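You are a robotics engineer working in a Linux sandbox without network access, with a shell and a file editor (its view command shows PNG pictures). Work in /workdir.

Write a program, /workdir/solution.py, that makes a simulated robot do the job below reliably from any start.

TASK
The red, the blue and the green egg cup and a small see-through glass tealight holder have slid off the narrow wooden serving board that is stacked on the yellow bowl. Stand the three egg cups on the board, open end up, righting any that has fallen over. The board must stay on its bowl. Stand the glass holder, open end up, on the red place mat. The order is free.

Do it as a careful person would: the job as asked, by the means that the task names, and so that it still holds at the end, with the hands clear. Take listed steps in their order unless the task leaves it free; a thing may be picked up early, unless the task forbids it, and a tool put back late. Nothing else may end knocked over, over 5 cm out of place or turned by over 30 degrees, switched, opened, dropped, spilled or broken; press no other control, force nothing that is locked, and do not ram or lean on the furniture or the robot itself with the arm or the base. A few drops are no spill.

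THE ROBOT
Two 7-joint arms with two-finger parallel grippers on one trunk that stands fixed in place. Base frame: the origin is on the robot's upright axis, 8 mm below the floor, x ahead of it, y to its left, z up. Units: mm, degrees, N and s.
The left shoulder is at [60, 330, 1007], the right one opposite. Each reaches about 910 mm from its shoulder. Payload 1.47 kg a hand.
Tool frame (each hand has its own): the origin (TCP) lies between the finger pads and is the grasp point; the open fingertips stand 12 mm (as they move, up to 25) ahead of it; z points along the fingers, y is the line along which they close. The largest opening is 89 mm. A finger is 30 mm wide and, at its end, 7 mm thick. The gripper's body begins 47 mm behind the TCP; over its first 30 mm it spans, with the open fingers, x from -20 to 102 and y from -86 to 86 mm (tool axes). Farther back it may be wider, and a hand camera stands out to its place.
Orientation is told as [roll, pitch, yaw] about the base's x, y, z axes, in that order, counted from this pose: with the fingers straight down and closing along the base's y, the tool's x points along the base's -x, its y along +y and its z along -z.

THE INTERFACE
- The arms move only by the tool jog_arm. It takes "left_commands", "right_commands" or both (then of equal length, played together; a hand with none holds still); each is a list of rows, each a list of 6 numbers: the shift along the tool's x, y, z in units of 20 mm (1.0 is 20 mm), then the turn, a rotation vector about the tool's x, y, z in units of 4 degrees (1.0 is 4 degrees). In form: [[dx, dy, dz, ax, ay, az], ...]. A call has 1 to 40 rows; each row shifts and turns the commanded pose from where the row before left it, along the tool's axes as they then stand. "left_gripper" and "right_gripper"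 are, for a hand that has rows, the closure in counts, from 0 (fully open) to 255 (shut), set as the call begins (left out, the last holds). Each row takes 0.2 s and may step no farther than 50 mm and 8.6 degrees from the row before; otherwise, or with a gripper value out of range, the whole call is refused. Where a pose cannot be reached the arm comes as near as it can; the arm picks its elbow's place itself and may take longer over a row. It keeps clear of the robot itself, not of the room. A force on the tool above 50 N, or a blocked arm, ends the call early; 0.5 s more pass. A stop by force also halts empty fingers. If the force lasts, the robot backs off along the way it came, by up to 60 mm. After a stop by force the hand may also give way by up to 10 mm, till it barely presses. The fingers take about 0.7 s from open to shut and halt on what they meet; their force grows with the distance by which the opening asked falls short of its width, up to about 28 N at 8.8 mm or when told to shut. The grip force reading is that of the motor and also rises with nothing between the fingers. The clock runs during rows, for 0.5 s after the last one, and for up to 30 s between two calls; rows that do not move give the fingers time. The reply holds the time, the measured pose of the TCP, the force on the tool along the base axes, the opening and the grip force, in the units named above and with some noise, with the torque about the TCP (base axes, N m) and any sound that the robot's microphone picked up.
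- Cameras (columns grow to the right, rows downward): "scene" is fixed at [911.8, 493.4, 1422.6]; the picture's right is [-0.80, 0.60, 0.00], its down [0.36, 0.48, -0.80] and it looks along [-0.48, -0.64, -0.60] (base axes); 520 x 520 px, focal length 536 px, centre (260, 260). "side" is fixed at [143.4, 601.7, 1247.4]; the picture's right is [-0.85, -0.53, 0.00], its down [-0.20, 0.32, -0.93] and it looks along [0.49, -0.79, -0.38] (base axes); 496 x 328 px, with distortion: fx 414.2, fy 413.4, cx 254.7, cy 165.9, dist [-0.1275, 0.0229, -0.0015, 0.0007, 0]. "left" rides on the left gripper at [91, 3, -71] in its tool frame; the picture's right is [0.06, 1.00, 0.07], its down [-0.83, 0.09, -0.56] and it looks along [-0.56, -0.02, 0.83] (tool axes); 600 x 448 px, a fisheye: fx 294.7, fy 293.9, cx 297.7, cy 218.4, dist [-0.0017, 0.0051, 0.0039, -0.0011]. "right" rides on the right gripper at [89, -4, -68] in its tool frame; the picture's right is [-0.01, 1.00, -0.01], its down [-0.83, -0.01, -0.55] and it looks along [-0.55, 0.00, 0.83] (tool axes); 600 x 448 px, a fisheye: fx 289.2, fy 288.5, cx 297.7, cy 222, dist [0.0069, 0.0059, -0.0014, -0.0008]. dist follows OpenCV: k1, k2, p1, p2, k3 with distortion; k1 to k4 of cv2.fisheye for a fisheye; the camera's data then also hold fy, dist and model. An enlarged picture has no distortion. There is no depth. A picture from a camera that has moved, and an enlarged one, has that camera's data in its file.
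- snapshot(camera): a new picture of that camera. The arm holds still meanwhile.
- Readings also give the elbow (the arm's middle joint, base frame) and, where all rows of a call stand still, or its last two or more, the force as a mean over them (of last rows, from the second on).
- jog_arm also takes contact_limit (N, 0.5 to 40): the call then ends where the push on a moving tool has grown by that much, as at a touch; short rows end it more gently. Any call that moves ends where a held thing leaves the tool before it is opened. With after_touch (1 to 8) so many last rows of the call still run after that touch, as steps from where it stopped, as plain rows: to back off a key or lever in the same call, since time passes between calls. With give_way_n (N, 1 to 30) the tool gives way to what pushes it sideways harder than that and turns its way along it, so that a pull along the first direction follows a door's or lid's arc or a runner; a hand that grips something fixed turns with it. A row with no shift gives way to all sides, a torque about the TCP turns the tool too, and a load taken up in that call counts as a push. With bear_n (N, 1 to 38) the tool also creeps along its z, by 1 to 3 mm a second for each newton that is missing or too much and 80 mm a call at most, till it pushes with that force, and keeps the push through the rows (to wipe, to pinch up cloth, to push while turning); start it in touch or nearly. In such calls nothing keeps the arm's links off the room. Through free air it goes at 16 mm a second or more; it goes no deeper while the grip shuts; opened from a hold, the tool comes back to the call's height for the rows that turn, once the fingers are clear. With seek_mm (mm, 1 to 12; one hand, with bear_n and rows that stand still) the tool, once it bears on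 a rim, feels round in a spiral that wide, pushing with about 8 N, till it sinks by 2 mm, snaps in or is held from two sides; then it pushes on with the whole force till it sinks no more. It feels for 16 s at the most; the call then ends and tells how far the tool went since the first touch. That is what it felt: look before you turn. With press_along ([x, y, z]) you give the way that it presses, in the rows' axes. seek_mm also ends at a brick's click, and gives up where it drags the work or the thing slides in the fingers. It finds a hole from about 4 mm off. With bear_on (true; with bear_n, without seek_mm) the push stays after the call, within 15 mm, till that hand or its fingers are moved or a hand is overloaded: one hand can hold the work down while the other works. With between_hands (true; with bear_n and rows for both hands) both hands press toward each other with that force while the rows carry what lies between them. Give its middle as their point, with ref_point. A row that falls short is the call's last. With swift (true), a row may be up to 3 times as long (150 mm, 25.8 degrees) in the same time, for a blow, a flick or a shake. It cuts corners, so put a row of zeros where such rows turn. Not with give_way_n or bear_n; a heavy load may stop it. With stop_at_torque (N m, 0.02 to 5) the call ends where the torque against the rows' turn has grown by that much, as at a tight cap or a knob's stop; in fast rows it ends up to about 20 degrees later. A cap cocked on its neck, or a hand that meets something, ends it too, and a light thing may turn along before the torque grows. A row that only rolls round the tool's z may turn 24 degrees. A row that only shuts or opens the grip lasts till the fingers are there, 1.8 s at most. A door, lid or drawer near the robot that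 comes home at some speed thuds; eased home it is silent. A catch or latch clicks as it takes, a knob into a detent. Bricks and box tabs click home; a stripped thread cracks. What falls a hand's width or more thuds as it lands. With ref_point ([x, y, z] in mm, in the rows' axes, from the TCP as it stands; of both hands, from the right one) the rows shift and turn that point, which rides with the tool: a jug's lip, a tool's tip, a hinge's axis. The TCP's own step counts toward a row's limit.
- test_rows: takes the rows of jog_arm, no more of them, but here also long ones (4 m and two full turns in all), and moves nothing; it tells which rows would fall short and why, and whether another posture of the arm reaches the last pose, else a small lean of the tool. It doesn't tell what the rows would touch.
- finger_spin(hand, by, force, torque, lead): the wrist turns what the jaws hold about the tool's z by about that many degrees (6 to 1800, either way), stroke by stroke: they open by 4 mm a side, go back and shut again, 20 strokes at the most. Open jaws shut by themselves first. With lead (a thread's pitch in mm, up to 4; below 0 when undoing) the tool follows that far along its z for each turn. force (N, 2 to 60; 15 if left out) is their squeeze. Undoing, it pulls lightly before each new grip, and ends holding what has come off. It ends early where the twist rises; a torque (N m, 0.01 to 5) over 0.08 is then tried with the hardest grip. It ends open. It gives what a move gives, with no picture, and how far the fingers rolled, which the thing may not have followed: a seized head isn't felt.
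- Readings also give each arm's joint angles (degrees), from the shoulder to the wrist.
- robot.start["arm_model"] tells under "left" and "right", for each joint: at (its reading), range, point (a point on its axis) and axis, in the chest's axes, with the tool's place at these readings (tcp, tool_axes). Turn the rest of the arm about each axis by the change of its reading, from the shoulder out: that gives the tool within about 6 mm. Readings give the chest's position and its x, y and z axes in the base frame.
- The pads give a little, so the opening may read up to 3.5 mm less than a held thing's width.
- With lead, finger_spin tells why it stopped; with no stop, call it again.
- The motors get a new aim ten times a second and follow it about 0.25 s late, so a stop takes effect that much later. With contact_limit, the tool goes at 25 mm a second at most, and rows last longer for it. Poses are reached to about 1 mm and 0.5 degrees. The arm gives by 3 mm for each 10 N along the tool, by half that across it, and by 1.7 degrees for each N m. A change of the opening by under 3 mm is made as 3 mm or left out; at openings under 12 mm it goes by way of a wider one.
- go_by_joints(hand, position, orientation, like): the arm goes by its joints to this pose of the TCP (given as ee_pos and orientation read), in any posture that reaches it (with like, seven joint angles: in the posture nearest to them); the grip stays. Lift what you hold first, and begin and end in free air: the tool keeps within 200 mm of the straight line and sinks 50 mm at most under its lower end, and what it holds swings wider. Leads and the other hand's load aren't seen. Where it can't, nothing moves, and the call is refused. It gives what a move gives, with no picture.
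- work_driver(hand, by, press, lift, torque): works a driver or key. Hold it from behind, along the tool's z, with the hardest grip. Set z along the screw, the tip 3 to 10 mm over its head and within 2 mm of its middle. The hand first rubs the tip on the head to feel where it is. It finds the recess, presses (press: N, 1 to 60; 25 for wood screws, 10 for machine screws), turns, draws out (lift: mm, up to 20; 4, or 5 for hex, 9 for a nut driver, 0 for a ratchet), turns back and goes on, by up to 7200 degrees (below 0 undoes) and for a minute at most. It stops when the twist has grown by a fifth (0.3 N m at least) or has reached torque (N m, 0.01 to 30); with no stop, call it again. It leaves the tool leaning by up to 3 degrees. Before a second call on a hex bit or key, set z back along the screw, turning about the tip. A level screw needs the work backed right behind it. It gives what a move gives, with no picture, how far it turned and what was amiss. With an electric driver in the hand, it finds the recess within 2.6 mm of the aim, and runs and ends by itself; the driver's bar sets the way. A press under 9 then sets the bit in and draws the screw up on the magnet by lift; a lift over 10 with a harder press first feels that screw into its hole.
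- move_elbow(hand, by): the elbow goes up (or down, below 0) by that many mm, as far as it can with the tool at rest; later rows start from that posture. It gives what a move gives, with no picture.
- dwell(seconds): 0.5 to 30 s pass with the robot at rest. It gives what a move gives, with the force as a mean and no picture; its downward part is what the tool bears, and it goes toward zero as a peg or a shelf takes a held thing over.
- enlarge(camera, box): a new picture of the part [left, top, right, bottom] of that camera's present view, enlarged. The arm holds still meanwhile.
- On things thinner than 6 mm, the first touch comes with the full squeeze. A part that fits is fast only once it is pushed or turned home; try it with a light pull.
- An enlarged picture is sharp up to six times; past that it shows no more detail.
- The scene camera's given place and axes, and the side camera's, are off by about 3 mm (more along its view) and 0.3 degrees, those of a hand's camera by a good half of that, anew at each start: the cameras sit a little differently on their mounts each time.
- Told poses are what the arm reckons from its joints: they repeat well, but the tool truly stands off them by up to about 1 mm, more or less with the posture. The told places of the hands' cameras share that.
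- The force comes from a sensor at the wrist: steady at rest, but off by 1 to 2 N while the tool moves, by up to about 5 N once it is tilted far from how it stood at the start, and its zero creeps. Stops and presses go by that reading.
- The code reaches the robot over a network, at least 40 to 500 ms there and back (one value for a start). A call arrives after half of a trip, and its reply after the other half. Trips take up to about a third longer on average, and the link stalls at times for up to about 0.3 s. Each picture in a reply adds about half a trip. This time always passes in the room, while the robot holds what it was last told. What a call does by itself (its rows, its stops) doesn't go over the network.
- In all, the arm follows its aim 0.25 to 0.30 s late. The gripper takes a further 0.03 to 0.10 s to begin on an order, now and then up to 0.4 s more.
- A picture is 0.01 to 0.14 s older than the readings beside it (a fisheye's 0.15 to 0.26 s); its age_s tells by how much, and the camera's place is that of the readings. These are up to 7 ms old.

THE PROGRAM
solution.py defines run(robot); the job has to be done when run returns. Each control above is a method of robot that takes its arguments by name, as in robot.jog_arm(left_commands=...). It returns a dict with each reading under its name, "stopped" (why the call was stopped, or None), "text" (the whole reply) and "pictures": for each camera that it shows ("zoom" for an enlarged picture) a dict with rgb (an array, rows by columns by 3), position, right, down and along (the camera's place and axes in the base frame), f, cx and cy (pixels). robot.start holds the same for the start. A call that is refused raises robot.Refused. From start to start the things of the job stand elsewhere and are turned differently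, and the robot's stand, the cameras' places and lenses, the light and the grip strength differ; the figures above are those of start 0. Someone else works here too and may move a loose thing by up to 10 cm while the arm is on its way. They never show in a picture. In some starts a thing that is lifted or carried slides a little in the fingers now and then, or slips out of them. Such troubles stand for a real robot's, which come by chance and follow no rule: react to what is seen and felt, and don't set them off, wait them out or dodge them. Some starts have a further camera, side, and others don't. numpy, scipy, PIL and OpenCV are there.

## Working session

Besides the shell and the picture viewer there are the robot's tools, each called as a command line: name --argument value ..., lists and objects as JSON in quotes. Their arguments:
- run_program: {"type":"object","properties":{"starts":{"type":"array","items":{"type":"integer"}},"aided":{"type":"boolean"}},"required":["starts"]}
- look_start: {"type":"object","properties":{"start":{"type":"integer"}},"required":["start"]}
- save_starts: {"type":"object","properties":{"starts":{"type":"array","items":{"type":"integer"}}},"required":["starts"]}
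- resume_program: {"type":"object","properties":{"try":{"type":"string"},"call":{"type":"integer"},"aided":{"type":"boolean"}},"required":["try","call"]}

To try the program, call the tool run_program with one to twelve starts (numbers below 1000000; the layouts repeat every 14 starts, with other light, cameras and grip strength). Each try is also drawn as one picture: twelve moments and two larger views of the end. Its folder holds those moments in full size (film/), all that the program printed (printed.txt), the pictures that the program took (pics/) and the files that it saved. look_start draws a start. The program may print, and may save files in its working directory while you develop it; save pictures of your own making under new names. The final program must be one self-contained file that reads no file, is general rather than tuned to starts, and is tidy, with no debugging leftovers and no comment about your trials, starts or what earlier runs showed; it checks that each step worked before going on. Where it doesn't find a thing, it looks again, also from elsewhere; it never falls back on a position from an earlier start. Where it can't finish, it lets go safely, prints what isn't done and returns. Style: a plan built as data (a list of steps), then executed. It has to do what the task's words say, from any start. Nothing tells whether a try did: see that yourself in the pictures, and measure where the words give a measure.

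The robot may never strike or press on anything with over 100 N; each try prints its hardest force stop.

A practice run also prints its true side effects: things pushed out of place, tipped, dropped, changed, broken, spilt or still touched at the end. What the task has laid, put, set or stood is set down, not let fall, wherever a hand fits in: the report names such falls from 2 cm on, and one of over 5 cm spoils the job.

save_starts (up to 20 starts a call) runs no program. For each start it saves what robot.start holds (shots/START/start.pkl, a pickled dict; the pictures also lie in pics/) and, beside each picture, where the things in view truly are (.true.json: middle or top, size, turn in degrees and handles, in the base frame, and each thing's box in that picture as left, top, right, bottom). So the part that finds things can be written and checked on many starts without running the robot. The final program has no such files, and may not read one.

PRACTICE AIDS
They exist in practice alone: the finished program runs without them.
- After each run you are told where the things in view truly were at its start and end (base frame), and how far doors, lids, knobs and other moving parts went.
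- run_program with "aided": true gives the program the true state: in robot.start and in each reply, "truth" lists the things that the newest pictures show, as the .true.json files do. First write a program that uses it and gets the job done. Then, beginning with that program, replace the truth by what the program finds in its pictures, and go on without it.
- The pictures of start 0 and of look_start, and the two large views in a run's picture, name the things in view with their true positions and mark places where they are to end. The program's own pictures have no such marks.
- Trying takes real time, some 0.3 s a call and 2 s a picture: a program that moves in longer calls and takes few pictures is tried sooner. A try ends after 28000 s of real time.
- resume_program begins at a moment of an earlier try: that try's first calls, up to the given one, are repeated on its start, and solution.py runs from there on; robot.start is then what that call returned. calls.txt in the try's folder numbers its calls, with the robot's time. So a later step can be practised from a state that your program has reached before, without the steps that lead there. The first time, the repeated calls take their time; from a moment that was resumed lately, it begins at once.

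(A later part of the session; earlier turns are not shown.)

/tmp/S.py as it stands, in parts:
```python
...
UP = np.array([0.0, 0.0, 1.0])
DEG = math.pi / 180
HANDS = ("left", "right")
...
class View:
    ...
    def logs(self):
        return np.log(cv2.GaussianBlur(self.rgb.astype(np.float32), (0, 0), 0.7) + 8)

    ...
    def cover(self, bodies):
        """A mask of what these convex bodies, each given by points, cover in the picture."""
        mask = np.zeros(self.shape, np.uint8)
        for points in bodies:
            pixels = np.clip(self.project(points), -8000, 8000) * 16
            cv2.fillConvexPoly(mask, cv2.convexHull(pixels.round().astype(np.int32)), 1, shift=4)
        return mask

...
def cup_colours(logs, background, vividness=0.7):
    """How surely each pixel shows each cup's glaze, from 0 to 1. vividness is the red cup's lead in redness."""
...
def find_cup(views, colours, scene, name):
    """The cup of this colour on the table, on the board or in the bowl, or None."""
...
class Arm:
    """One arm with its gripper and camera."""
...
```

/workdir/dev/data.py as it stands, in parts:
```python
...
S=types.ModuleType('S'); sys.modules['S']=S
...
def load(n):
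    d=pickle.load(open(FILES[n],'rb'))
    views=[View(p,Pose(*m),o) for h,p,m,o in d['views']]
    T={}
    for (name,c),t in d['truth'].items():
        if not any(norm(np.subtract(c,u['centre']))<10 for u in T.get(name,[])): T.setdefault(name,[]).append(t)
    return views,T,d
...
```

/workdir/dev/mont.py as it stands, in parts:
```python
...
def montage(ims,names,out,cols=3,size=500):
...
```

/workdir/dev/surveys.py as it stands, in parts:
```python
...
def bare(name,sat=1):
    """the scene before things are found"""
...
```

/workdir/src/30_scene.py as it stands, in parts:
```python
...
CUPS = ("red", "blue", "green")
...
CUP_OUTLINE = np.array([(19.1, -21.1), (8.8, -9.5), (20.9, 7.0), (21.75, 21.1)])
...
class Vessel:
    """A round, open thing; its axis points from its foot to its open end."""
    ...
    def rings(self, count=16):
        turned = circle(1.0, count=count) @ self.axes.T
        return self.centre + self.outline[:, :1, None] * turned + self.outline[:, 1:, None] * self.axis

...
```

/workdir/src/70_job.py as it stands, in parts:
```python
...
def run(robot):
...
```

run_program --starts '[602,603,604,605,606,607,608,609,610,611,612,613]'

```text
start 602: the program ran to its end; ended at 436 s after 153 calls; force stops 0; side effects: none; picture: runs/021_start602/film.png
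truly, at the start (base frame, mm): egg cup middle [666.0, 156.0, 778.0], turned 135.0 degrees; serving board middle [643.0, -43.0, 841.0], turned 101.0 degrees; egg cup middle [552.0, 132.0, 778.0], turned 146.0 degrees; egg cup middle [724.0, 39.0, 777.0], turned 51.0 degrees; tealight holder middle [536.0, -168.0, 787.0], turned -99.0 degrees; place mat middle [658.0, -461.0, 759.0], its own corners [[495.0, -235.0, 759.0], [488.0, -682.0, 759.0], [821.0, -687.0, 759.0], [828.0, -240.0, 759.0]], 100% lying open; enamel bowl middle [645.0, -44.0, 798.0], turned -82.0 degrees
truly, at the end (base frame, mm): egg cup middle [645.0, -45.0, 865.0], turned 150.0 degrees; serving board middle [643.0, -43.0, 841.0], turned 101.0 degrees; egg cup middle [651.0, -97.0, 865.0], turned 130.0 degrees; egg cup middle [637.0, 13.0, 865.0], turned 3.0 degrees; tealight holder middle [641.0, -472.0, 788.0], turned -138.0 degrees; place mat middle [658.0, -461.0, 759.0], its own corners [[495.0, -235.0, 759.0], [488.0, -682.0, 759.0], [821.0, -687.0, 759.0], [828.0, -240.0, 759.0]], 100% lying open
truly, parts that move: coffee mill crank turns from 0 (shut) to 360 (open) degrees: -0 at the start, -0 to -0 on the way, -0 at the end; coffee mill drawer slides from 0 (shut) to 85 (open) mm: 0 at the start, 0 to 0 on the way, 0 at the end; lighter button slides from 0 (shut) to 5 (open) mm: -0 at the start, -0 to -0 on the way, -0 at the end

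start 603: the program ran to its end; ended at 331 s after 129 calls; force stops 0; side effects: none; picture: runs/021_start603/film.png
truly, at the start (base frame, mm): egg cup middle [493.0, 187.0, 773.0], turned -122.0 degrees; serving board middle [618.0, 72.0, 836.0], turned -73.0 degrees; egg cup middle [502.0, 616.0, 773.0], turned 20.0 degrees; egg cup middle [667.0, 271.0, 772.0], turned 29.0 degrees; tealight holder middle [523.0, -93.0, 782.0], turned -84.0 degrees; place mat middle [695.0, -348.0, 753.0], its own corners [[494.0, -154.0, 754.0], [566.0, -596.0, 754.0], [895.0, -542.0, 754.0], [823.0, -101.0, 754.0]], 100% lying open; enamel bowl middle [622.0, 71.0, 793.0], turned -83.0 degrees
truly, at the end (base frame, mm): egg cup middle [619.0, 68.0, 860.0], turned 156.0 degrees; serving board middle [618.0, 72.0, 836.0], turned -73.0 degrees; egg cup middle [633.0, 17.0, 860.0], turned -39.0 degrees; egg cup middle [602.0, 124.0, 860.0], turned 38.0 degrees; tealight holder middle [671.0, -313.0, 783.0], turned -111.0 degrees; place mat middle [695.0, -348.0, 753.0], its own corners [[494.0, -154.0, 754.0], [566.0, -596.0, 754.0], [895.0, -542.0, 754.0], [823.0, -101.0, 754.0]], 100% lying open; lighter button middle [671.0, 473.0, 778.0], slid to -0.0 (shut 0.0, open 5.0); gas lighter middle [690.0, 441.0, 764.0], turned -58.0 degrees
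truly, parts that move: coffee mill crank turns from 0 (shut) to 360 (open) degrees: -0 at the start, -0 to -0 on the way, -0 at the end; coffee mill drawer slides from 0 (shut) to 85 (open) mm: 0 at the start, 0 to 0 on the way, 0 at the end; lighter button slides from 0 (shut) to 5 (open) mm: -0 at the start, -0 to -0 on the way, -0 at the end; kitchen scale tare button slides from 0 (shut) to 2 (open) mm: -0 at the start, -0 to -0 on the way, -0 at the end

start 604: the program ran to its end; ended at 400 s after 136 calls; force stops 0; side effects: none; picture: runs/021_start604/film.png
truly, at the start (base frame, mm): egg cup middle [486.0, 148.0, 762.0], turned 68.0 degrees; serving board middle [635.0, 13.0, 824.0], turned -87.0 degrees; egg cup middle [449.0, 539.0, 762.0], turned 127.0 degrees; egg cup middle [666.0, 234.0, 761.0], turned 104.0 degrees; tealight holder middle [518.0, -132.0, 769.0], turned -87.0 degrees; place mat middle [679.0, -393.0, 741.0], its own corners [[486.0, -192.0, 741.0], [542.0, -636.0, 741.0], [872.0, -594.0, 741.0], [816.0, -151.0, 741.0]], 100% lying open; enamel bowl middle [630.0, 17.0, 781.0], turned -87.0 degrees; coffee mill crank middle [846.0, 77.0, 925.0], turned to -0.0 degrees (shut 0.0, open 360.0)
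truly, at the end (base frame, mm): egg cup middle [635.0, -40.0, 849.0], turned 40.0 degrees; serving board middle [635.0, 13.0, 824.0], turned -87.0 degrees; egg cup middle [634.0, 20.0, 849.0], turned 78.0 degrees; egg cup middle [631.0, 67.0, 849.0], turned -170.0 degrees; tealight holder middle [663.0, -402.0, 770.0], turned -119.0 degrees; place mat middle [679.0, -393.0, 741.0], its own corners [[486.0, -192.0, 741.0], [542.0, -636.0, 741.0], [872.0, -594.0, 741.0], [816.0, -151.0, 741.0]], 100% lying open; lighter button middle [683.0, 420.0, 766.0], slid to -0.0 (shut 0.0, open 5.0); gas lighter middle [705.0, 389.0, 751.0], turned -55.0 degrees
truly, parts that move: coffee mill crank turns from 0 (shut) to 360 (open) degrees: -0 at the start, -0 to -0 on the way, -0 at the end; coffee mill drawer slides from 0 (shut) to 85 (open) mm: 0 at the start, 0 to 0 on the way, 0 at the end; lighter button slides from 0 (shut) to 5 (open) mm: -0 at the start, -0 to -0 on the way, -0 at the end; kitchen scale tare button slides from 0 (shut) to 2 (open) mm: -0 at the start, -0 to -0 on the way, -0 at the end

start 605: the program ran to its end; ended at 345 s after 132 calls; force stops 0; side effects: none; picture: runs/021_start605/film.png
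truly, at the start (base frame, mm): egg cup middle [733.0, 221.0, 773.0], turned 47.0 degrees; serving board middle [685.0, 17.0, 836.0], turned -87.0 degrees; egg cup middle [655.0, 221.0, 773.0], turned -169.0 degrees; egg cup middle [694.0, 205.0, 773.0], turned -87.0 degrees; tealight holder middle [564.0, -108.0, 781.0], turned 93.0 degrees; place mat middle [733.0, -384.0, 753.0], its own corners [[546.0, -177.0, 753.0], [589.0, -622.0, 753.0], [920.0, -590.0, 753.0], [878.0, -145.0, 753.0]], 100% lying open; enamel bowl middle [689.0, 16.0, 793.0], turned -95.0 degrees
truly, at the end (base frame, mm): egg cup middle [683.0, 75.0, 860.0], turned 55.0 degrees; serving board middle [685.0, 17.0, 836.0], turned -87.0 degrees; egg cup middle [688.0, -37.0, 860.0], turned 164.0 degrees; egg cup middle [683.0, 17.0, 860.0], turned -84.0 degrees; tealight holder middle [707.0, -395.0, 782.0], turned 60.0 degrees; place mat middle [733.0, -384.0, 753.0], its own corners [[546.0, -177.0, 753.0], [589.0, -622.0, 753.0], [920.0, -590.0, 753.0], [878.0, -145.0, 753.0]], 100% lying open
truly, parts that move: coffee mill crank turns from 0 (shut) to 360 (open) degrees: -0 at the start, -0 to -0 on the way, -0 at the end; coffee mill drawer slides from 0 (shut) to 85 (open) mm: 0 at the start, 0 to 0 on the way, 0 at the end; lighter button slides from 0 (shut) to 5 (open) mm: -0 at the start, -0 to -0 on the way, -0 at the end; kitchen scale tare button slides from 0 (shut) to 2 (open) mm: -0 at the start, -0 to -0 on the way, -0 at the end

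start 606: the program ran to its end; ended at 396 s after 155 calls; force stops 0; side effects: none; picture: runs/021_start606/film.png
truly, at the start (base frame, mm): egg cup middle [473.0, 64.0, 778.0], turned 79.0 degrees; serving board middle [611.0, 24.0, 840.0], turned -104.0 degrees; egg cup middle [698.0, 198.0, 778.0], turned -65.0 degrees; egg cup middle [674.0, 324.0, 776.0], turned -48.0 degrees; tealight holder middle [503.0, -118.0, 785.0], turned -77.0 degrees; place mat middle [652.0, -388.0, 757.0], its own corners [[469.0, -177.0, 757.0], [502.0, -623.0, 757.0], [834.0, -598.0, 757.0], [802.0, -153.0, 757.0]], 100% lying open; enamel bowl middle [610.0, 26.0, 797.0], turned -88.0 degrees
truly, at the end (base frame, mm): egg cup middle [599.0, -27.0, 864.0], turned 88.0 degrees; serving board middle [611.0, 24.0, 840.0], turned -104.0 degrees; egg cup middle [614.0, 25.0, 864.0], turned -82.0 degrees; egg cup middle [626.0, 77.0, 864.0], turned 37.0 degrees; tealight holder middle [653.0, -400.0, 786.0], turned -131.0 degrees; place mat middle [652.0, -388.0, 757.0], its own corners [[469.0, -177.0, 757.0], [502.0, -623.0, 757.0], [834.0, -598.0, 757.0], [802.0, -153.0, 757.0]], 100% lying open; lighter button middle [716.0, 502.0, 781.0], slid to -0.0 (shut 0.0, open 5.0); gas lighter middle [721.0, 465.0, 767.0], turned -83.0 degrees
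truly, parts that move: coffee mill crank turns from 0 (shut) to 360 (open) degrees: -0 at the start, -0 to -0 on the way, -0 at the end; coffee mill drawer slides from 0 (shut) to 85 (open) mm: 0 at the start, 0 to 0 on the way, 0 at the end; lighter button slides from 0 (shut) to 5 (open) mm: -0 at the start, -0 to -0 on the way, -0 at the end; kitchen scale tare button slides from 0 (shut) to 2 (open) mm: -0 at the start, -0 to -0 on the way, -0 at the end
Setback: the blue one is not where it was expected.

start 607: the program ran to its end; ended at 340 s after 129 calls; force stops 0; side effects: none; picture: runs/021_start607/film.png
truly, at the start (base frame, mm): egg cup middle [528.0, 133.0, 775.0], turned -55.0 degrees; serving board middle [602.0, -106.0, 838.0], turned 96.0 degrees; egg cup middle [595.0, 226.0, 775.0], turned -40.0 degrees; egg cup middle [658.0, 273.0, 775.0], turned -174.0 degrees; tealight holder middle [472.0, -225.0, 783.0], turned -107.0 degrees; place mat middle [575.0, -521.0, 755.0], its own corners [[423.0, -287.0, 755.0], [394.0, -733.0, 755.0], [727.0, -754.0, 755.0], [755.0, -308.0, 755.0]], 100% lying open; enamel bowl middle [601.0, -101.0, 794.0], turned -84.0 degrees
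truly, at the end (base frame, mm): egg cup middle [610.0, -154.0, 861.0], turned -61.0 degrees; serving board middle [602.0, -106.0, 838.0], turned 96.0 degrees; egg cup middle [597.0, -45.0, 861.0], turned -91.0 degrees; egg cup middle [601.0, -96.0, 861.0], turned 89.0 degrees; tealight holder middle [578.0, -558.0, 784.0], turned -147.0 degrees; place mat middle [575.0, -521.0, 755.0], its own corners [[423.0, -287.0, 755.0], [394.0, -733.0, 755.0], [727.0, -754.0, 755.0], [755.0, -308.0, 755.0]], 100% lying open; lighter button middle [763.0, 363.0, 779.0], slid to -0.0 (shut 0.0, open 5.0)
truly, parts that move: coffee mill crank turns from 0 (shut) to 360 (open) degrees: -0 at the start, -0 to -0 on the way, -0 at the end; coffee mill drawer slides from 0 (shut) to 85 (open) mm: 0 at the start, 0 to 0 on the way, 0 at the end; lighter button slides from 0 (shut) to 5 (open) mm: -0 at the start, -0 to -0 on the way, -0 at the end; kitchen scale tare button slides from 0 (shut) to 2 (open) mm: -0 at the start, -0 to -0 on the way, -0 at the end

start 608: the program ran to its end; ended at 386 s after 155 calls; force stops 0; side effects: none; picture: runs/021_start608/film.png
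truly, at the start (base frame, mm): egg cup middle [528.0, 309.0, 762.0], turned -102.0 degrees; serving board middle [668.0, 63.0, 825.0], turned 68.0 degrees; egg cup middle [687.0, 428.0, 762.0], turned -67.0 degrees; egg cup middle [656.0, 408.0, 769.0], turned -121.0 degrees; tealight holder middle [573.0, -78.0, 770.0], turned -86.0 degrees; place mat middle [733.0, -347.0, 742.0], its own corners [[541.0, -145.0, 742.0], [595.0, -589.0, 742.0], [925.0, -549.0, 742.0], [872.0, -105.0, 742.0]], 100% lying open; enamel bowl middle [672.0, 65.0, 781.0], turned -86.0 degrees
truly, at the end (base frame, mm): egg cup middle [667.0, 67.0, 848.0], turned -50.0 degrees; serving board middle [668.0, 63.0, 825.0], turned 68.0 degrees; egg cup middle [688.0, 118.0, 848.0], turned -30.0 degrees; egg cup middle [649.0, 16.0, 848.0], turned 180.0 degrees; tealight holder middle [707.0, -314.0, 771.0], turned -168.0 degrees; place mat middle [733.0, -347.0, 742.0], its own corners [[541.0, -145.0, 742.0], [595.0, -589.0, 742.0], [925.0, -549.0, 742.0], [872.0, -105.0, 742.0]], 100% lying open; lighter button middle [726.0, 481.0, 766.0], slid to -0.0 (shut 0.0, open 5.0); gas lighter middle [744.0, 448.0, 752.0], turned -61.0 degrees
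truly, parts that move: coffee mill crank turns from 0 (shut) to 360 (open) degrees: -0 at the start, -0 to -0 on the way, -0 at the end; coffee mill drawer slides from 0 (shut) to 85 (open) mm: 0 at the start, 0 to 0 on the way, 0 at the end; lighter button slides from 0 (shut) to 5 (open) mm: -0 at the start, -0 to -0 on the way, -0 at the end; kitchen scale tare button slides from 0 (shut) to 2 (open) mm: -0 at the start, -0 to -0 on the way, -0 at the end
Setback: the blue one is not where it was expected.

start 609: the program ran to its end; ended at 419 s after 162 calls; force stops 0; side effects: none; picture: runs/021_start609/film.png
truly, at the start (base frame, mm): egg cup middle [697.0, 137.0, 774.0], turned 49.0 degrees; serving board middle [593.0, -92.0, 837.0], turned -72.0 degrees; egg cup middle [664.0, 283.0, 774.0], turned -2.0 degrees; egg cup middle [630.0, 94.0, 774.0], turned -96.0 degrees; tealight holder middle [467.0, -182.0, 783.0], turned -87.0 degrees; place mat middle [574.0, -486.0, 755.0], its own corners [[423.0, -252.0, 755.0], [393.0, -698.0, 755.0], [726.0, -721.0, 755.0], [755.0, -275.0, 755.0]], 100% lying open; enamel bowl middle [592.0, -86.0, 794.0], turned -104.0 degrees
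truly, at the end (base frame, mm): egg cup middle [589.0, -86.0, 861.0], turned -32.0 degrees; serving board middle [593.0, -92.0, 837.0], turned -72.0 degrees; egg cup middle [607.0, -140.0, 861.0], turned -43.0 degrees; egg cup middle [572.0, -36.0, 861.0], turned 177.0 degrees; tealight holder middle [571.0, -517.0, 784.0], turned -137.0 degrees; place mat middle [574.0, -487.0, 755.0], its own corners [[423.0, -256.0, 755.0], [393.0, -698.0, 755.0], [726.0, -721.0, 755.0], [754.0, -275.0, 755.0]], 100% lying open; lighter button middle [728.0, 333.0, 779.0], slid to -0.0 (shut 0.0, open 5.0); gas lighter middle [730.0, 296.0, 765.0], turned -88.0 degrees
truly, parts that move: coffee mill crank turns from 0 (shut) to 360 (open) degrees: -0 at the start, -0 to -0 on the way, -0 at the end; coffee mill drawer slides from 0 (shut) to 85 (open) mm: 0 at the start, 0 to 0 on the way, 0 at the end; lighter button slides from 0 (shut) to 5 (open) mm: -0 at the start, -0 to -0 on the way, -0 at the end; kitchen scale tare button slides from 0 (shut) to 2 (open) mm: -0 at the start, -0 to -0 on the way, -0 at the end
Setback: the right arm stopped in row 10 (right hand): the held thing left the tool.

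start 610: the program ran to its end; ended at 654 s after 237 calls; force stops 0; side effects: none; picture: runs/021_start610/film.png
truly, at the start (base frame, mm): egg cup middle [636.0, 313.0, 769.0], turned -169.0 degrees; serving board middle [651.0, 34.0, 832.0], turned 104.0 degrees; egg cup middle [598.0, 560.0, 769.0], turned 31.0 degrees; egg cup middle [648.0, 216.0, 769.0], turned -85.0 degrees; tealight holder middle [552.0, -102.0, 777.0], turned -73.0 degrees; place mat middle [708.0, -364.0, 749.0], its own corners [[514.0, -164.0, 749.0], [572.0, -608.0, 749.0], [902.0, -564.0, 749.0], [844.0, -121.0, 749.0]], 100% lying open; enamel bowl middle [653.0, 33.0, 789.0], turned -75.0 degrees
truly, at the end (base frame, mm): egg cup middle [663.0, -21.0, 855.0], turned 127.0 degrees; serving board middle [651.0, 34.0, 832.0], turned 104.0 degrees; egg cup middle [598.0, 560.0, 769.0], turned 31.0 degrees; egg cup middle [651.0, 34.0, 855.0], turned -82.0 degrees; tealight holder middle [684.0, -372.0, 778.0], turned -105.0 degrees; place mat middle [708.0, -364.0, 749.0], its own corners [[514.0, -164.0, 749.0], [572.0, -608.0, 749.0], [902.0, -564.0, 749.0], [844.0, -121.0, 749.0]], 100% lying open; lighter button middle [725.0, 451.0, 773.0], slid to -0.0 (shut 0.0, open 5.0); gas lighter middle [734.0, 415.0, 759.0], turned -76.0 degrees
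truly, parts that move: coffee mill crank turns from 0 (shut) to 360 (open) degrees: -0 at the start, -0 to -0 on the way, -0 at the end; coffee mill drawer slides from 0 (shut) to 85 (open) mm: 0 at the start, 0 to 0 on the way, 0 at the end; lighter button slides from 0 (shut) to 5 (open) mm: -0 at the start, -0 to -0 on the way, -0 at the end; kitchen scale tare button slides from 0 (shut) to 2 (open) mm: -0 at the start, -0 to -0 on the way, -0 at the end
Setback: the green one is not where it was expected.
Not done: the blue egg cup does not stand on the board.

start 611: the program ran to its end; ended at 359 s after 129 calls; force stops 0; side effects: none; picture: runs/021_start611/film.png
truly, at the start (base frame, mm): egg cup middle [690.0, 221.0, 775.0], turned -173.0 degrees; serving board middle [597.0, 38.0, 838.0], turned 121.0 degrees; egg cup middle [507.0, 209.0, 775.0], turned 11.0 degrees; egg cup middle [620.0, 204.0, 775.0], turned -88.0 degrees; tealight holder middle [553.0, -102.0, 783.0], turned 170.0 degrees; place mat middle [647.0, -379.0, 755.0], its own corners [[464.0, -168.0, 755.0], [498.0, -614.0, 755.0], [830.0, -589.0, 755.0], [796.0, -143.0, 755.0]], 100% lying open; enamel bowl middle [597.0, 33.0, 794.0], turned -87.0 degrees
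truly, at the end (base frame, mm): egg cup middle [599.0, 36.0, 862.0], turned 113.0 degrees; serving board middle [597.0, 38.0, 838.0], turned 121.0 degrees; egg cup middle [572.0, 83.0, 862.0], turned 8.0 degrees; egg cup middle [629.0, -12.0, 862.0], turned -112.0 degrees; tealight holder middle [648.0, -383.0, 784.0], turned 141.0 degrees; place mat middle [647.0, -379.0, 755.0], its own corners [[464.0, -168.0, 755.0], [498.0, -614.0, 755.0], [830.0, -589.0, 755.0], [796.0, -143.0, 755.0]], 100% lying open; lighter button middle [678.0, 452.0, 779.0], slid to -0.0 (shut 0.0, open 5.0); gas lighter middle [688.0, 416.0, 765.0], turned -75.0 degrees
truly, parts that move: coffee mill crank turns from 0 (shut) to 360 (open) degrees: -0 at the start, -0 to -0 on the way, -0 at the end; coffee mill drawer slides from 0 (shut) to 85 (open) mm: 0 at the start, 0 to 0 on the way, 0 at the end; lighter button slides from 0 (shut) to 5 (open) mm: -0 at the start, -0 to -0 on the way, -0 at the end

start 612: the program ran to its end; ended at 403 s after 162 calls; force stops 0; side effects: none; picture: runs/021_start612/film.png
truly, at the start (base frame, mm): egg cup middle [668.0, 362.0, 780.0], turned 76.0 degrees; serving board middle [684.0, -34.0, 843.0], turned -91.0 degrees; egg cup middle [573.0, 211.0, 780.0], turned 55.0 degrees; egg cup middle [707.0, 152.0, 778.0], turned -8.0 degrees; tealight holder middle [562.0, -185.0, 788.0], turned -105.0 degrees; place mat middle [695.0, -463.0, 760.0], its own corners [[525.0, -242.0, 760.0], [533.0, -689.0, 760.0], [866.0, -683.0, 760.0], [858.0, -236.0, 760.0]], 100% lying open; enamel bowl middle [687.0, -36.0, 799.0], turned -107.0 degrees
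truly, at the end (base frame, mm): egg cup middle [682.0, -36.0, 866.0], turned 15.0 degrees; serving board middle [685.0, -34.0, 843.0], turned -91.0 degrees; egg cup middle [687.0, 35.0, 866.0], turned -38.0 degrees; egg cup middle [688.0, -91.0, 866.0], turned -129.0 degrees; tealight holder middle [679.0, -438.0, 789.0], turned -130.0 degrees; place mat middle [695.0, -463.0, 760.0], its own corners [[525.0, -242.0, 760.0], [533.0, -689.0, 760.0], [866.0, -683.0, 760.0], [858.0, -236.0, 760.0]], 100% lying open; lighter button middle [771.0, 414.0, 784.0], slid to -0.0 (shut 0.0, open 5.0); gas lighter middle [797.0, 387.0, 770.0], turned -45.0 degrees
truly, parts that move: coffee mill crank turns from 0 (shut) to 360 (open) degrees: -0 at the start, -0 to -0 on the way, -0 at the end; coffee mill drawer slides from 0 (shut) to 85 (open) mm: 0 at the start, 0 to 0 on the way, 0 at the end; lighter button slides from 0 (shut) to 5 (open) mm: -0 at the start, -0 to -0 on the way, -0 at the end; kitchen scale tare button slides from 0 (shut) to 2 (open) mm: -0 at the start, -0 to -0 on the way, -0 at the end
Setback: the green one is not in the fingers.

start 613: the program ran to its end; ended at 370 s after 150 calls; force stops 0; side effects: none; picture: runs/021_start613/film.png
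truly, at the start (base frame, mm): egg cup middle [541.0, 294.0, 779.0], turned 116.0 degrees; serving board middle [677.0, 12.0, 842.0], turned 90.0 degrees; egg cup middle [538.0, 145.0, 779.0], turned -164.0 degrees; egg cup middle [645.0, 112.0, 778.0], turned 131.0 degrees; tealight holder middle [566.0, -132.0, 788.0], turned -90.0 degrees; place mat middle [693.0, -416.0, 759.0], its own corners [[519.0, -198.0, 760.0], [534.0, -645.0, 760.0], [867.0, -633.0, 760.0], [852.0, -186.0, 760.0]], 100% lying open; enamel bowl middle [674.0, 14.0, 799.0], turned -89.0 degrees
truly, at the end (base frame, mm): egg cup middle [677.0, -42.0, 866.0], turned 82.0 degrees; serving board middle [677.0, 12.0, 842.0], turned 90.0 degrees; egg cup middle [679.0, 15.0, 866.0], turned 161.0 degrees; egg cup middle [680.0, 67.0, 866.0], turned -178.0 degrees; tealight holder middle [672.0, -401.0, 789.0], turned -124.0 degrees; place mat middle [693.0, -416.0, 759.0], its own corners [[519.0, -198.0, 760.0], [534.0, -645.0, 760.0], [867.0, -633.0, 760.0], [852.0, -186.0, 760.0]], 100% lying open; lighter button middle [756.0, 361.0, 784.0], slid to -0.0 (shut 0.0, open 5.0); gas lighter middle [782.0, 333.0, 770.0], turned -47.0 degrees
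truly, parts that move: coffee mill crank turns from 0 (shut) to 360 (open) degrees: -0 at the start, -0 to -0 on the way, -0 at the end; coffee mill drawer slides from 0 (shut) to 85 (open) mm: 0 at the start, 0 to 0 on the way, 0 at the end; lighter button slides from 0 (shut) to 5 (open) mm: -0 at the start, -0 to -0 on the way, -0 at the end; kitchen scale tare button slides from 0 (shut) to 2 (open) mm: -0 at the start, -0 to -0 on the way, -0 at the end
```

```bash
cd /workdir; ls runs/021_start610 runs/021_start610/pics | head -60; cat dev/data.py; cat dev/show.py; cat dev/mont.py; cat dev/surveys.py; cat runs/021_start610/pics/$(ls runs/021_start610/pics | grep json | sed -n 6p)
```

```text
runs/021_start610:
calls.txt
film
film.png
pics
printed.txt
solution.py

runs/021_start610/pics:
000_left.json
000_left.png
000_right.json
000_right.png
000_scene.json
000_scene.png
000_side.json
000_side.png
004_right.json
004_right.png
006_right.json
006_right.png
008_right.json
008_right.png
011_right.json
011_right.png
015_left.json
015_left.png
017_left.json
017_left.png
019_left.json
019_left.png
022_left.json
022_left.png
036_zoom.json
036_zoom.png
040_zoom.json
040_zoom.png
044_zoom.json
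044_zoom.png
057_zoom.json
057_zoom.png
062_zoom.json
062_zoom.png
066_zoom.json
066_zoom.png
070_zoom.json
070_zoom.png
073_right.json
073_right.png
076_right.json
076_right.png
078_right.json
078_right.png
080_right.json
080_right.png
083_left.json
083_left.png
085_left.json
085_left.png
087_left.json
import sys,glob,pickle,re,time,types
sys.path.insert(0,'/workdir/dev')
from mont import montage
S=types.ModuleType('S'); sys.modules['S']=S
_src=''.join(open(f).read() for f in sorted(glob.glob('/workdir/src/*.py')))
open('/tmp/S.py','w').write(_src)
exec(compile(_src,'/tmp/S.py','exec'),S.__dict__)
globals().update({k:v for k,v in S.__dict__.items() if not k.startswith('__')})
FILES={int(re.search(r'start(\d+)',f).group(1)):f for f in sorted(glob.glob('/workdir/runs/*/survey.pkl'))}
def load(n):
    d=pickle.load(open(FILES[n],'rb'))
    views=[View(p,Pose(*m),o) for h,p,m,o in d['views']]
    T={}
    for (name,c),t in d['truth'].items():
        if not any(norm(np.subtract(c,u['centre']))<10 for u in T.get(name,[])): T.setdefault(name,[]).append(t)
    return views,T,d
def save(im,f): cv2.imwrite(f,np.ascontiguousarray(im[:,:,::-1]) if im.ndim==3 else im)
def rec(run):
    R=pickle.load(open(glob.glob(f'/workdir/runs/{run}*/rec.pkl')[0],'rb'))
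    for r in R: r['pic']['rgb']=cv2.imdecode(r['pic']['rgb'],1)
    return R
def view_of(r): return View(r['pic'],Pose(*r['mount']),r['opening'])
def vessel(n,c,a): return Vessel(n,c,a,GLASS_OUTLINE if n==GLASS else CUP_OUTLINE)
def draw(v,th,im,col=(0,255,255)):
    for ring in th.rings(32): cv2.polylines(im,[np.int32(np.clip(v.project(ring),-5000,5000))],True,col,1)
    return im
def scene_of(r):
    t,b,bowl=r['scene']; z=np.zeros(work_grid(0).shape[:2])
    return Scene(t,Board(*b),Vessel('bowl',bowl,UP,BOWL_OUTLINE),z,z+200,z,{k:vessel(k,*x) for k,x in r['things'].items()})
def true_of(r,th):
    c=[t for t in r['truth'] or [] if t['name']==('tealight holder' if th.name==GLASS else 'egg cup')]
    return min(c,key=lambda t:norm(th.centre-t['centre'])) if c else None
np.set_printoptions(precision=1,suppress=True,linewidth=200,floatmode='fixed')
"""show.py RUN FIRSTCALL LASTCALL [cols size]: pictures taken between two calls, with believed outlines"""
import sys; sys.path.insert(0,'dev')
from data import *
R=rec(sys.argv[1]); rngs=[tuple(map(int,x.split('-'))) for x in sys.argv[2].split(',')]
ims=[];names=[]
for r in R:
    if any(g[0]<=r['call']<=g[-1] for g in rngs):
        v=view_of(r); im=v.rgb.copy()
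        if r['held']: draw(v,vessel(*r['held']).carried_to(v.tool),im)
        elif r['things'] and len(r['step'])>1 and r['step'][1] in r['things']: draw(v,vessel(r['step'][1],*r['things'][r['step'][1]]),im)
        ims.append(im); names.append('%d %s'%(r['call'],' '.join(map(str,r['step'] or ()))))
montage(ims,names,'view/a.png',int(sys.argv[3]) if len(sys.argv)>3 else 4,int(sys.argv[4]) if len(sys.argv)>4 else 330)
import pickle,sys,cv2,numpy as np
def montage(ims,names,out,cols=3,size=500):
    T=[]
    for im,n in zip(ims,names):
        h,w=im.shape[:2]; s=size/max(h,w); t=np.zeros((size,size,3),np.uint8)
        r=cv2.resize(im[:,:,::-1],(int(w*s),int(h*s)),interpolation=cv2.INTER_AREA); t[:r.shape[0],:r.shape[1]]=r
        cv2.putText(t,str(n),(4,16),0,0.5,(0,255,0),1); T.append((t,r.shape[0]))
    H=max(h for _,h in T); T=[t[:H] for t,_ in T]
    while len(T)%cols: T.append(np.zeros_like(T[0]))
    cv2.imwrite(out,np.vstack([np.hstack(T[i:i+cols]) for i in range(0,len(T),cols)]))
if __name__=='__main__':
    P=pickle.load(open(sys.argv[1],'rb')); names=sys.argv[5:]
    montage([P[n]['rgb'] for n in names],names,sys.argv[2],int(sys.argv[3]),int(sys.argv[4]))
"""caches every recorded survey as /tmp/sv/NAME.pkl: (records, truth)"""
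import sys,os; sys.path.insert(0,'/workdir/dev')
from data import *
os.makedirs('/tmp/sv',exist_ok=True)
def build():
    for d in sorted(glob.glob('/workdir/runs/*/rec.pkl')):
        run=d.split('/')[-2]
        if glob.glob(f'/tmp/sv/{run}_*'): continue
        R=[r for r in pickle.load(open(d,'rb')) if r['step'] and r['step'][0]=='survey' and r['pic'].get('model')=='fisheye']
        for i in range(0,len(R)-7,8):
            T={}
            for r in R[i:i+8]:
                for t in r['truth'] or []:
                    if 'centre' in t and not any(norm(np.subtract(t['centre'],u['centre']))<10 for u in T.get(t['name'],[])): T.setdefault(t['name'],[]).append(t)
            pickle.dump(([(r['pic'],r['mount'],r['opening']) for r in R[i:i+8]],T),open(f'/tmp/sv/{run}_{i//8}.pkl','wb'))
    for n in FILES:
        if os.path.exists(f'/tmp/sv/old{n}.pkl'): continue
        _,T,d=load(n); pickle.dump(([(p,m,o) for h,p,m,o in d['views']],T),open(f'/tmp/sv/old{n}.pkl','wb'))
def tweak(rgb,sat=1,gain=(1,1,1)):
    f=rgb.astype(np.float32); g=f@np.float32([.3,.59,.11]); f=g[...,None]+sat*(f-g[...,None])
    return np.uint8(np.clip(f*gain,0,255))
def survey(name,sat=1,gain=(1,1,1)):
    V,T=pickle.load(open(f'/tmp/sv/{name}.pkl','rb')); views=[]
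    for p,m,o in V:
        p=dict(p)
        if p['rgb'].ndim<3: p['rgb']=cv2.imdecode(p['rgb'],1)
        p['rgb']=tweak(p['rgb'],sat,gain); views.append(View(p,Pose(*m),o))
    return views,T
def names(): return sorted(os.path.basename(f)[:-4] for f in glob.glob('/tmp/sv/*.pkl'))
def bare(name,sat=1):
    """the scene before things are found"""
    f=f'/tmp/sv/bare/{name}_1.0.pkl'; os.makedirs('/tmp/sv/bare',exist_ok=True)
    views,T=survey(name,sat)
    if not os.path.exists(f):
        class Stop(Exception): pass
        def grab(v,c,s,n): pickle.dump((c,s),open(f,'wb')); raise Stop
        old,S.find_cup=S.find_cup,grab
        try: read_scene(views)
        except Stop: pass
        S.find_cup=old
    sc=pickle.load(open(f,'rb'))[1]
    return views,T,[table_colour(v,sc.bowl.centre,sc.table) for v in views],sc
if __name__=='__main__':
    build(); print(len(names()),names())
    v,T=survey('013_start64_0'); print(len(v),T['egg cup'][0],T['tealight holder'],list(T))
    print([len(survey(n)[0]) for n in names() if n.startswith('old')])
{"position": [739.4, -140.5, 1179.9], "right": [0.3486, -0.9322, -0.0971], "down": [-0.9274, -0.3581, 0.1082], "along": [-0.1356, 0.0524, -0.9894], "f": 285.3, "cx": 309.8, "cy": 225.2, "fy": 284.6, "dist": [-0.0177, 0.0025, 0.003, -0.0004], "model": "fisheye", "age_s": 0.175}
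```

```bash
cd /workdir && cat > dev/pics.py <<'EOF'
"""views from a clean run's pics/ folder; pics.py RUN a-b,c-d [cols size]"""
import sys,json,os; sys.path.insert(0,'/workdir/dev')
from data import *
def pictures(run):
    out=[]
    for f in sorted(glob.glob(f'/workdir/runs/{run}/pics/*.png')):
        n,cam=os.path.basename(f)[:-4].split('_'); p=json.load(open(f[:-4]+'.json')); p['rgb']=cv2.imread(f)[:,:,::-1].copy()
        out.append((int(n),cam,p))
    return out
if __name__=='__main__':
    rngs=[tuple(map(int,x.split('-'))) for x in sys.argv[2].split(',')]
    P=[x for x in pictures(sys.argv[1]) if any(g[0]<=x[0]<=g[-1] for g in rngs)]
    montage([p['rgb'] for _,_,p in P],['%d %s'%x[:2] for x in P],'view/a.png',int(sys.argv[3]) if len(sys.argv)>3 else 4,int(sys.argv[4]) if len(sys.argv)>4 else 330)
EOF
ls runs/021_start610/pics | grep png | sed 's/.png//' | tr '\n' ' '; python3 dev/pics.py 021_start610 15-22 2 600
```

```text
000_left 000_right 000_scene 000_side 004_right 006_right 008_right 011_right 015_left 017_left 019_left 022_left 036_zoom 040_zoom 044_zoom 057_zoom 062_zoom 066_zoom 070_zoom 073_right 076_right 078_right 080_right 083_left 085_left 087_left 089_left 093_zoom 096_zoom 100_zoom 105_zoom 108_zoom 114_zoom 117_zoom 121_zoom 125_zoom 130_zoom 133_zoom 134_left 135_zoom 141_zoom 145_right 147_right 149_right 151_right 153_left 155_left 157_left 160_left 164_right 167_right 171_left 175_left 178_left 181_left 184_left 187_left 192_right 195_right 199_left 203_left 206_left 209_left 212_left 215_left 220_right 223_right 227_left 230_left 233_left 237_left 240_left 243_left 248_right 251_right 255_left 258_left 261_left 264_left 268_left 272_left 
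```

View /workdir/view/a.png

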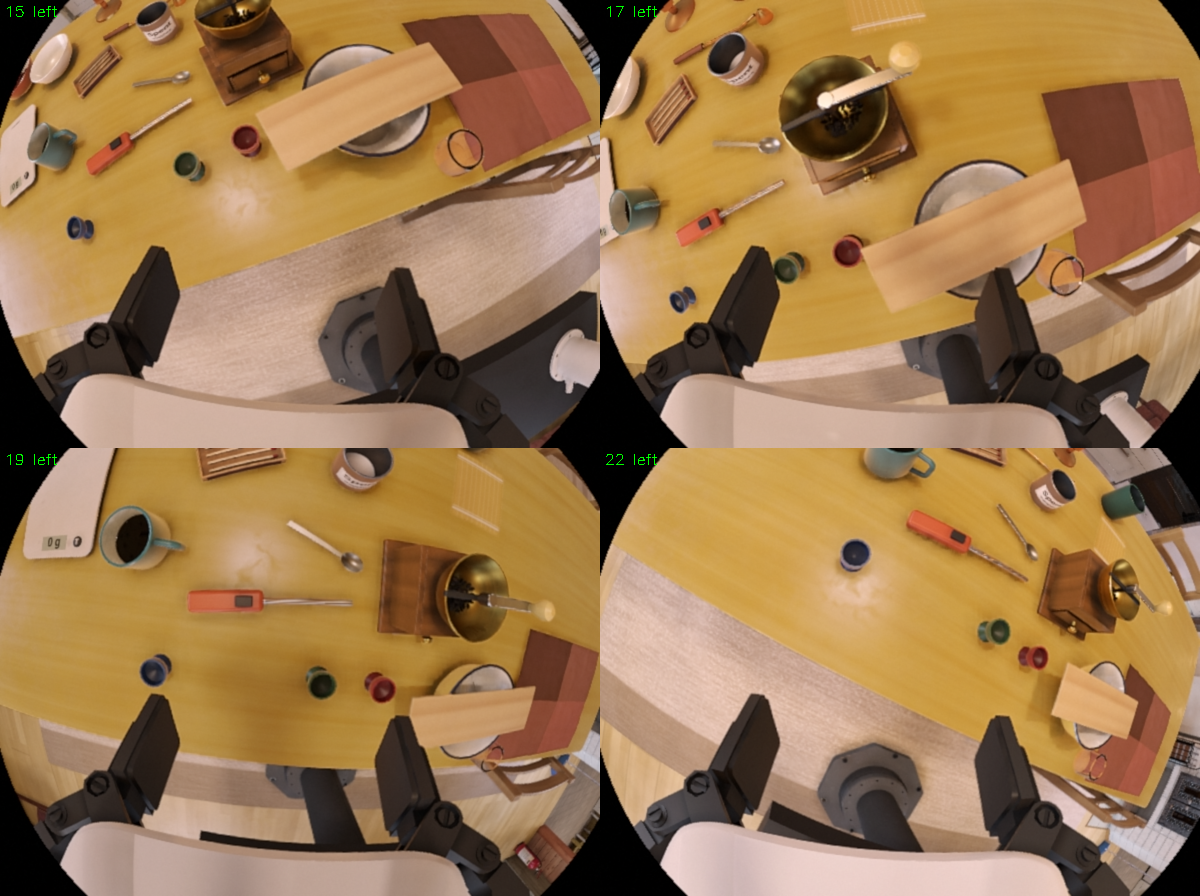

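save_starts --starts '[610]'

```text
shots/610: start.pkl, pics/000_scene.true.json, pics/000_right.true.json, pics/000_left.true.json, pics/000_side.true.json
```

```bash
cd /workdir && cat >> dev/pics.py <<'EOF'
def views_of(run,calls,opening=88.8):
    st=pickle.load(open('/workdir/shots/%s/start.pkl'%run.split('start')[1],'rb')); robot=types.SimpleNamespace(start=st)
    arms={h:Arm(robot,h) for h in HANDS}
    return [(p,tuple(arms[cam if cam!='zoom' else 'left'].camera),opening) for n,cam,p in pictures(run) if calls[0]<=n<=calls[1]]
EOF
cat > /tmp/t1.py <<'EOF'
import sys; sys.path.insert(0,'/workdir/dev')
from pics import *
from surveys import *
cups={'red':[648,216,769],'green':[636,313,769],'blue':[598,560,769]}
V=views_of('021_start610',(4,22))
pickle.dump((V,{'egg cup':[dict(centre=cups['green'],tilt=0),dict(centre=cups['blue'],tilt=180),dict(centre=cups['red'],tilt=0)],'tealight holder':[dict(centre=[552,-102,777],tilt=0)]}),open('/tmp/sv/021_start610_0.pkl','wb'))
views,T,cols,sc=bare('021_start610_0')
print(sc.table,[np.exp(c).round() for c in cols])
for v,c in zip(views,cols):
    cup=Vessel('blue',np.array(cups['blue'],float),-UP,CUP_OUTLINE)
    m=v.cover([cup.rings()[1:].reshape(-1,3)])*v.clear
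    if m.any():
        L=v.logs[m>0]; print(m.sum(),np.exp(np.percentile(L,[20,50,80],axis=0)).round().ravel(),'b-r',np.percentile(L[:,2]-L[:,0],[20,50,80]).round(2).tolist(),'b-g',np.percentile(L[:,2]-L[:,1],[20,50,80]).round(2).tolist(),'%.2f'%cup_colours(v.logs,c)['blue'][m>0].mean())
o=S.fit_cup_at
def f(*a):
    r=o(*a); print(a[2],a[3],r[0].centre,'%.0f %.2f'%(r[0].tilt/DEG,r[1])); return r
S.fit_cup_at=f
for n in CUPS: S.find_cup(views,cols,sc,n)
EOF
python3 /tmp/t1.py; cat dev/eval_cups.py; ls /tmp/sv | wc -l
```

```text
747.3316200803416 [array([195.0, 167.0,  79.0], dtype=float32), array([195.0, 165.0,  74.0], dtype=float32), array([193.0, 162.0,  69.0], dtype=float32), array([197.0, 166.0,  74.0], dtype=float32), array([197.0, 152.0,  73.0], dtype=float32), array([204.0, 158.0,  75.0], dtype=float32), array([184.0, 143.0,  69.0], dtype=float32), array([206.0, 160.0,  80.0], dtype=float32)]
201 [ 64.0  62.0  65.0  83.0  81.0  86.0 155.0 145.0 135.0] b-r [-0.22, 0.01, 0.12] b-g [-0.14, 0.03, 0.13] 0.10
211 [ 60.0  57.0  58.0  82.0  79.0  82.0 161.0 152.0 135.0] b-r [-0.16, -0.07, 0.07] b-g [-0.1, -0.01, 0.08] 0.04
117 [ 80.0  72.0  71.0 114.0 109.0 105.0 196.0 194.0 188.0] b-r [-0.12, -0.04, -0.0] b-g [-0.04, -0.02, 0.01] 0.00
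104 [ 86.0  82.0  83.0 118.0 117.0 118.0 206.0 207.0 205.0] b-r [-0.07, -0.01, 0.02] b-g [-0.03, -0.01, 0.06] 0.00
418 [ 68.0  62.0  60.0  85.0  76.0  70.0 155.0 117.0  85.0] b-r [-0.8, -0.15, 0.1] b-g [-0.54, 0.0, 0.16] 0.06
400 [ 78.0  65.0  66.0  96.0  86.0  76.0 174.0 133.0  92.0] b-r [-0.72, -0.24, 0.06] b-g [-0.47, -0.04, 0.12] 0.04
651 [ 53.0  52.0  54.0  88.0  77.0  65.0 151.0 115.0  80.0] b-r [-0.8, -0.21, 0.15] b-g [-0.54, -0.03, 0.16] 0.12
721 [ 49.0  48.0  58.0  63.0  59.0  72.0 150.0 127.0 107.0] b-r [-0.24, 0.07, 0.17] b-g [-0.07, 0.14, 0.2] 0.15
red [650.0 222.0 769.3] [647.3 218.5 768.4] 0 0.86
blue [602.0 590.0 769.3] [598.1 564.4 768.4] 0 0.30
blue [ 542.0 -594.0  769.3] [ 525.8 -757.4  775.3] 52 0.00
blue [590.0 522.0 769.3] [491.7 818.8 773.8] 163 0.00
blue [1018.0  422.0  769.3] [1276.6   81.9  775.6] 48 0.00
blue [790.0 306.0 769.3] [1063.7  309.2  774.4] 60 0.00
green [634.0 322.0 769.3] [634.2 316.1 768.4] 0 0.79
"""eval_cups.py [all]: find_cup on all cached surveys; match of the accepted cup and of the best false candidate"""
import sys; sys.path.insert(0,'dev')
from surveys import *
from multiprocessing import Pool
cv2.setNumThreads(1)
SKIP=('007_start5_2','007_start5_3','007_start5_4','010_start0')
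def one(a):
    name,sat=a
    views,T,colours,scene=bare(name,sat); res=[]
    for k in CUPS:
        seen=[]; f=S.fit_cup_at
        def spy(v,s,n,p):
            c,m=f(v,s,n,p)
            if norm(c.centre-p)<40: seen.append((c,m))
            return c,0
        S.fit_cup_at=spy; S.find_cup(views,colours,scene,k); S.fit_cup_at=f
        near=lambda c:min(T['egg cup'],key=lambda t:norm(c.centre-t['centre']))
        got=next((x for x in seen if x[1]>.55),None) or max(seen,key=lambda x:x[1],default=None)
        false=max([(m,tuple(c.centre.round())) for c,m in seen if norm(c.centre-near(c)['centre'])>16],default=(0,()))
        res.append((name,sat,k,got and got[1] or 0,got and norm(got[0].centre-near(got[0])['centre']) or 0,got and abs(got[0].tilt/DEG-near(got[0])['tilt']) or 0,false))
    return res
if __name__=='__main__':
    ns=[n for n in names() if not n.startswith(SKIP) and not (n.startswith('009_start0_') and n[-2:] not in ('_0','_1'))]
    if sys.argv[1:]: ns=[n for n in names() if n.startswith(tuple(sys.argv[1:]))]
    jobs=[(n,1.0) for n in ns]+[(n,s) for i,n in enumerate(ns) for s in [(None,0.75,1.3)[i%3]] if s]
    with Pool(2) as p: res=sum(p.map(one,jobs,1),[])
    for n,s,k,m,e,t,f in res:
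        if m<.55 or e>7 or t>12 or f[0]>.3: print(n,s,k,'match %.2f err %.0f tilt %.0f false %.2f'%(m,e,t,f[0]),np.array(f[1]) if f[0]>.3 else '')
    print(len(res))
168
```

```bash
cd /workdir && ls shots | wc -l; python3 -c "
import json
for c in ('scene','left'):
    d=json.load(open('shots/610/pics/000_%s.true.json'%c)); print(type(d)); print(str(d)[:900])
"; ls dev
```

```text
81
<class 'dict'>
{'time_s': 0.0, 'things': [{'name': 'egg cup', 'centre': [636.0, 313.0, 769.0], 'size': [43.0, 43.0, 41.0], 'yaw': -169.0, 'tilt': 0, 'foot_top_z': [748.0, 789.0], 'box': [186, 329, 210, 360]}, {'name': 'serving board', 'centre': [651.0, 34.0, 832.0], 'size': [299.0, 93.0, 6.0], 'yaw': 104.0, 'tilt': 0, 'foot_top_z': [829.0, 835.0], 'box': [106, 183, 209, 279]}, {'name': 'egg cup', 'centre': [598.0, 560.0, 769.0], 'size': [43.0, 43.0, 41.0], 'yaw': 31.0, 'tilt': 0, 'foot_top_z': [748.0, 789.0], 'box': [252, 444, 281, 481]}, {'name': 'egg cup', 'centre': [648.0, 216.0, 769.0], 'size': [43.0, 43.0, 41.0], 'yaw': -85.0, 'tilt': 0, 'foot_top_z': [748.0, 789.0], 'box': [167, 293, 190, 322]}, {'name': 'tealight holder', 'centre': [552.0, -102.0, 777.0], 'size': [68.0, 68.0, 58.0], 'yaw': -73.0, 'tilt': 0, 'foot_top_z': [748.0, 806.0], 'box': [171, 180, 201, 214]}, {'name': 'place mat', 'centre
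<class 'dict'>
{'time_s': 0.0, 'things': [{'name': 'egg cup', 'centre': [636.0, 313.0, 769.0], 'size': [43.0, 43.0, 41.0], 'yaw': -169.0, 'tilt': 0, 'foot_top_z': [748.0, 789.0], 'box': [329, 214, 353, 246]}, {'name': 'serving board', 'centre': [651.0, 34.0, 832.0], 'size': [299.0, 93.0, 6.0], 'yaw': 104.0, 'tilt': 0, 'foot_top_z': [829.0, 835.0], 'box': [109, 211, 269, 275]}, {'name': 'egg cup', 'centre': [598.0, 560.0, 769.0], 'size': [43.0, 43.0, 41.0], 'yaw': 31.0, 'tilt': 0, 'foot_top_z': [748.0, 789.0], 'box': [451, 210, 477, 238]}, {'name': 'egg cup', 'centre': [648.0, 216.0, 769.0], 'size': [43.0, 43.0, 41.0], 'yaw': -85.0, 'tilt': 0, 'foot_top_z': [748.0, 789.0], 'box': [274, 215, 298, 246]}, {'name': 'tealight holder', 'centre': [552.0, -102.0, 777.0], 'size': [68.0, 68.0, 58.0], 'yaw': -73.0, 'tilt': 0, 'foot_top_z': [748.0, 806.0], 'box': [97, 151, 141, 199]}, {'name': 'place mat', 'centre'
base.py
build.sh
collect.py
colour_stats.py
data.py
debug.py
ends.py
eval_board.py
eval_close.py
eval_cups.py
eval_glass.py
eval_glass_close.py
eval_insp.py
eval_like.py
eval_plan.py
eval_rank.py
eval_scene.py
glass_lab.py
inspections.py
log.sh
mont.py
monte.py
moves.py
pics.py
poses.py
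show.py
show_load.py
sub.py
sum_close.py
surveys.py
```

save_starts --starts '[1000,1001,1002,1003,1004,1005,1006,1007,1008,1009,1010,1011,1012,1013,1014,1015,1016,1017,1018,1019]'

```text
shots/1000: start.pkl, pics/000_scene.true.json, pics/000_right.true.json, pics/000_left.true.json, pics/000_side.true.json
shots/1001: start.pkl, pics/000_scene.true.json, pics/000_right.true.json, pics/000_left.true.json, pics/000_side.true.json
shots/1002: start.pkl, pics/000_scene.true.json, pics/000_right.true.json, pics/000_left.true.json, pics/000_side.true.json
shots/1003: start.pkl, pics/000_scene.true.json, pics/000_right.true.json, pics/000_left.true.json, pics/000_side.true.json
shots/1004: start.pkl, pics/000_scene.true.json, pics/000_right.true.json, pics/000_left.true.json, pics/000_side.true.json
shots/1005: start.pkl, pics/000_scene.true.json, pics/000_right.true.json, pics/000_left.true.json, pics/000_side.true.json
shots/1006: start.pkl, pics/000_scene.true.json, pics/000_right.true.json, pics/000_left.true.json, pics/000_side.true.json
shots/1007: start.pkl, pics/000_scene.true.json, pics/000_right.true.json, pics/000_left.true.json, pics/000_side.true.json
shots/1008: start.pkl, pics/000_scene.true.json, pics/000_right.true.json, pics/000_left.true.json, pics/000_side.true.json
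shots/1009: start.pkl, pics/000_scene.true.json, pics/000_right.true.json, pics/000_left.true.json, pics/000_side.true.json
shots/1010: start.pkl, pics/000_scene.true.json, pics/000_right.true.json, pics/000_left.true.json, pics/000_side.true.json
shots/1011: start.pkl, pics/000_scene.true.json, pics/000_right.true.json, pics/000_left.true.json, pics/000_side.true.json
shots/1012: start.pkl, pics/000_scene.true.json, pics/000_right.true.json, pics/000_left.true.json, pics/000_side.true.json
shots/1013: start.pkl, pics/000_scene.true.json, pics/000_right.true.json, pics/000_left.true.json, pics/000_side.true.json
shots/1014: start.pkl, pics/000_scene.true.json, pics/000_right.true.json, pics/000_left.true.json, pics/000_side.true.json
shots/1015: start.pkl, pics/000_scene.true.json, pics/000_right.true.json, pics/000_left.true.json, pics/000_side.true.json
shots/1016: start.pkl, pics/000_scene.true.json, pics/000_right.true.json, pics/000_left.true.json, pics/000_side.true.json
shots/1017: start.pkl, pics/000_scene.true.json, pics/000_right.true.json, pics/000_left.true.json, pics/000_side.true.json
shots/1018: start.pkl, pics/000_scene.true.json, pics/000_right.true.json, pics/000_left.true.json, pics/000_side.true.json
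shots/1019: start.pkl, pics/000_scene.true.json, pics/000_right.true.json, pics/000_left.true.json, pics/000_side.true.json
```

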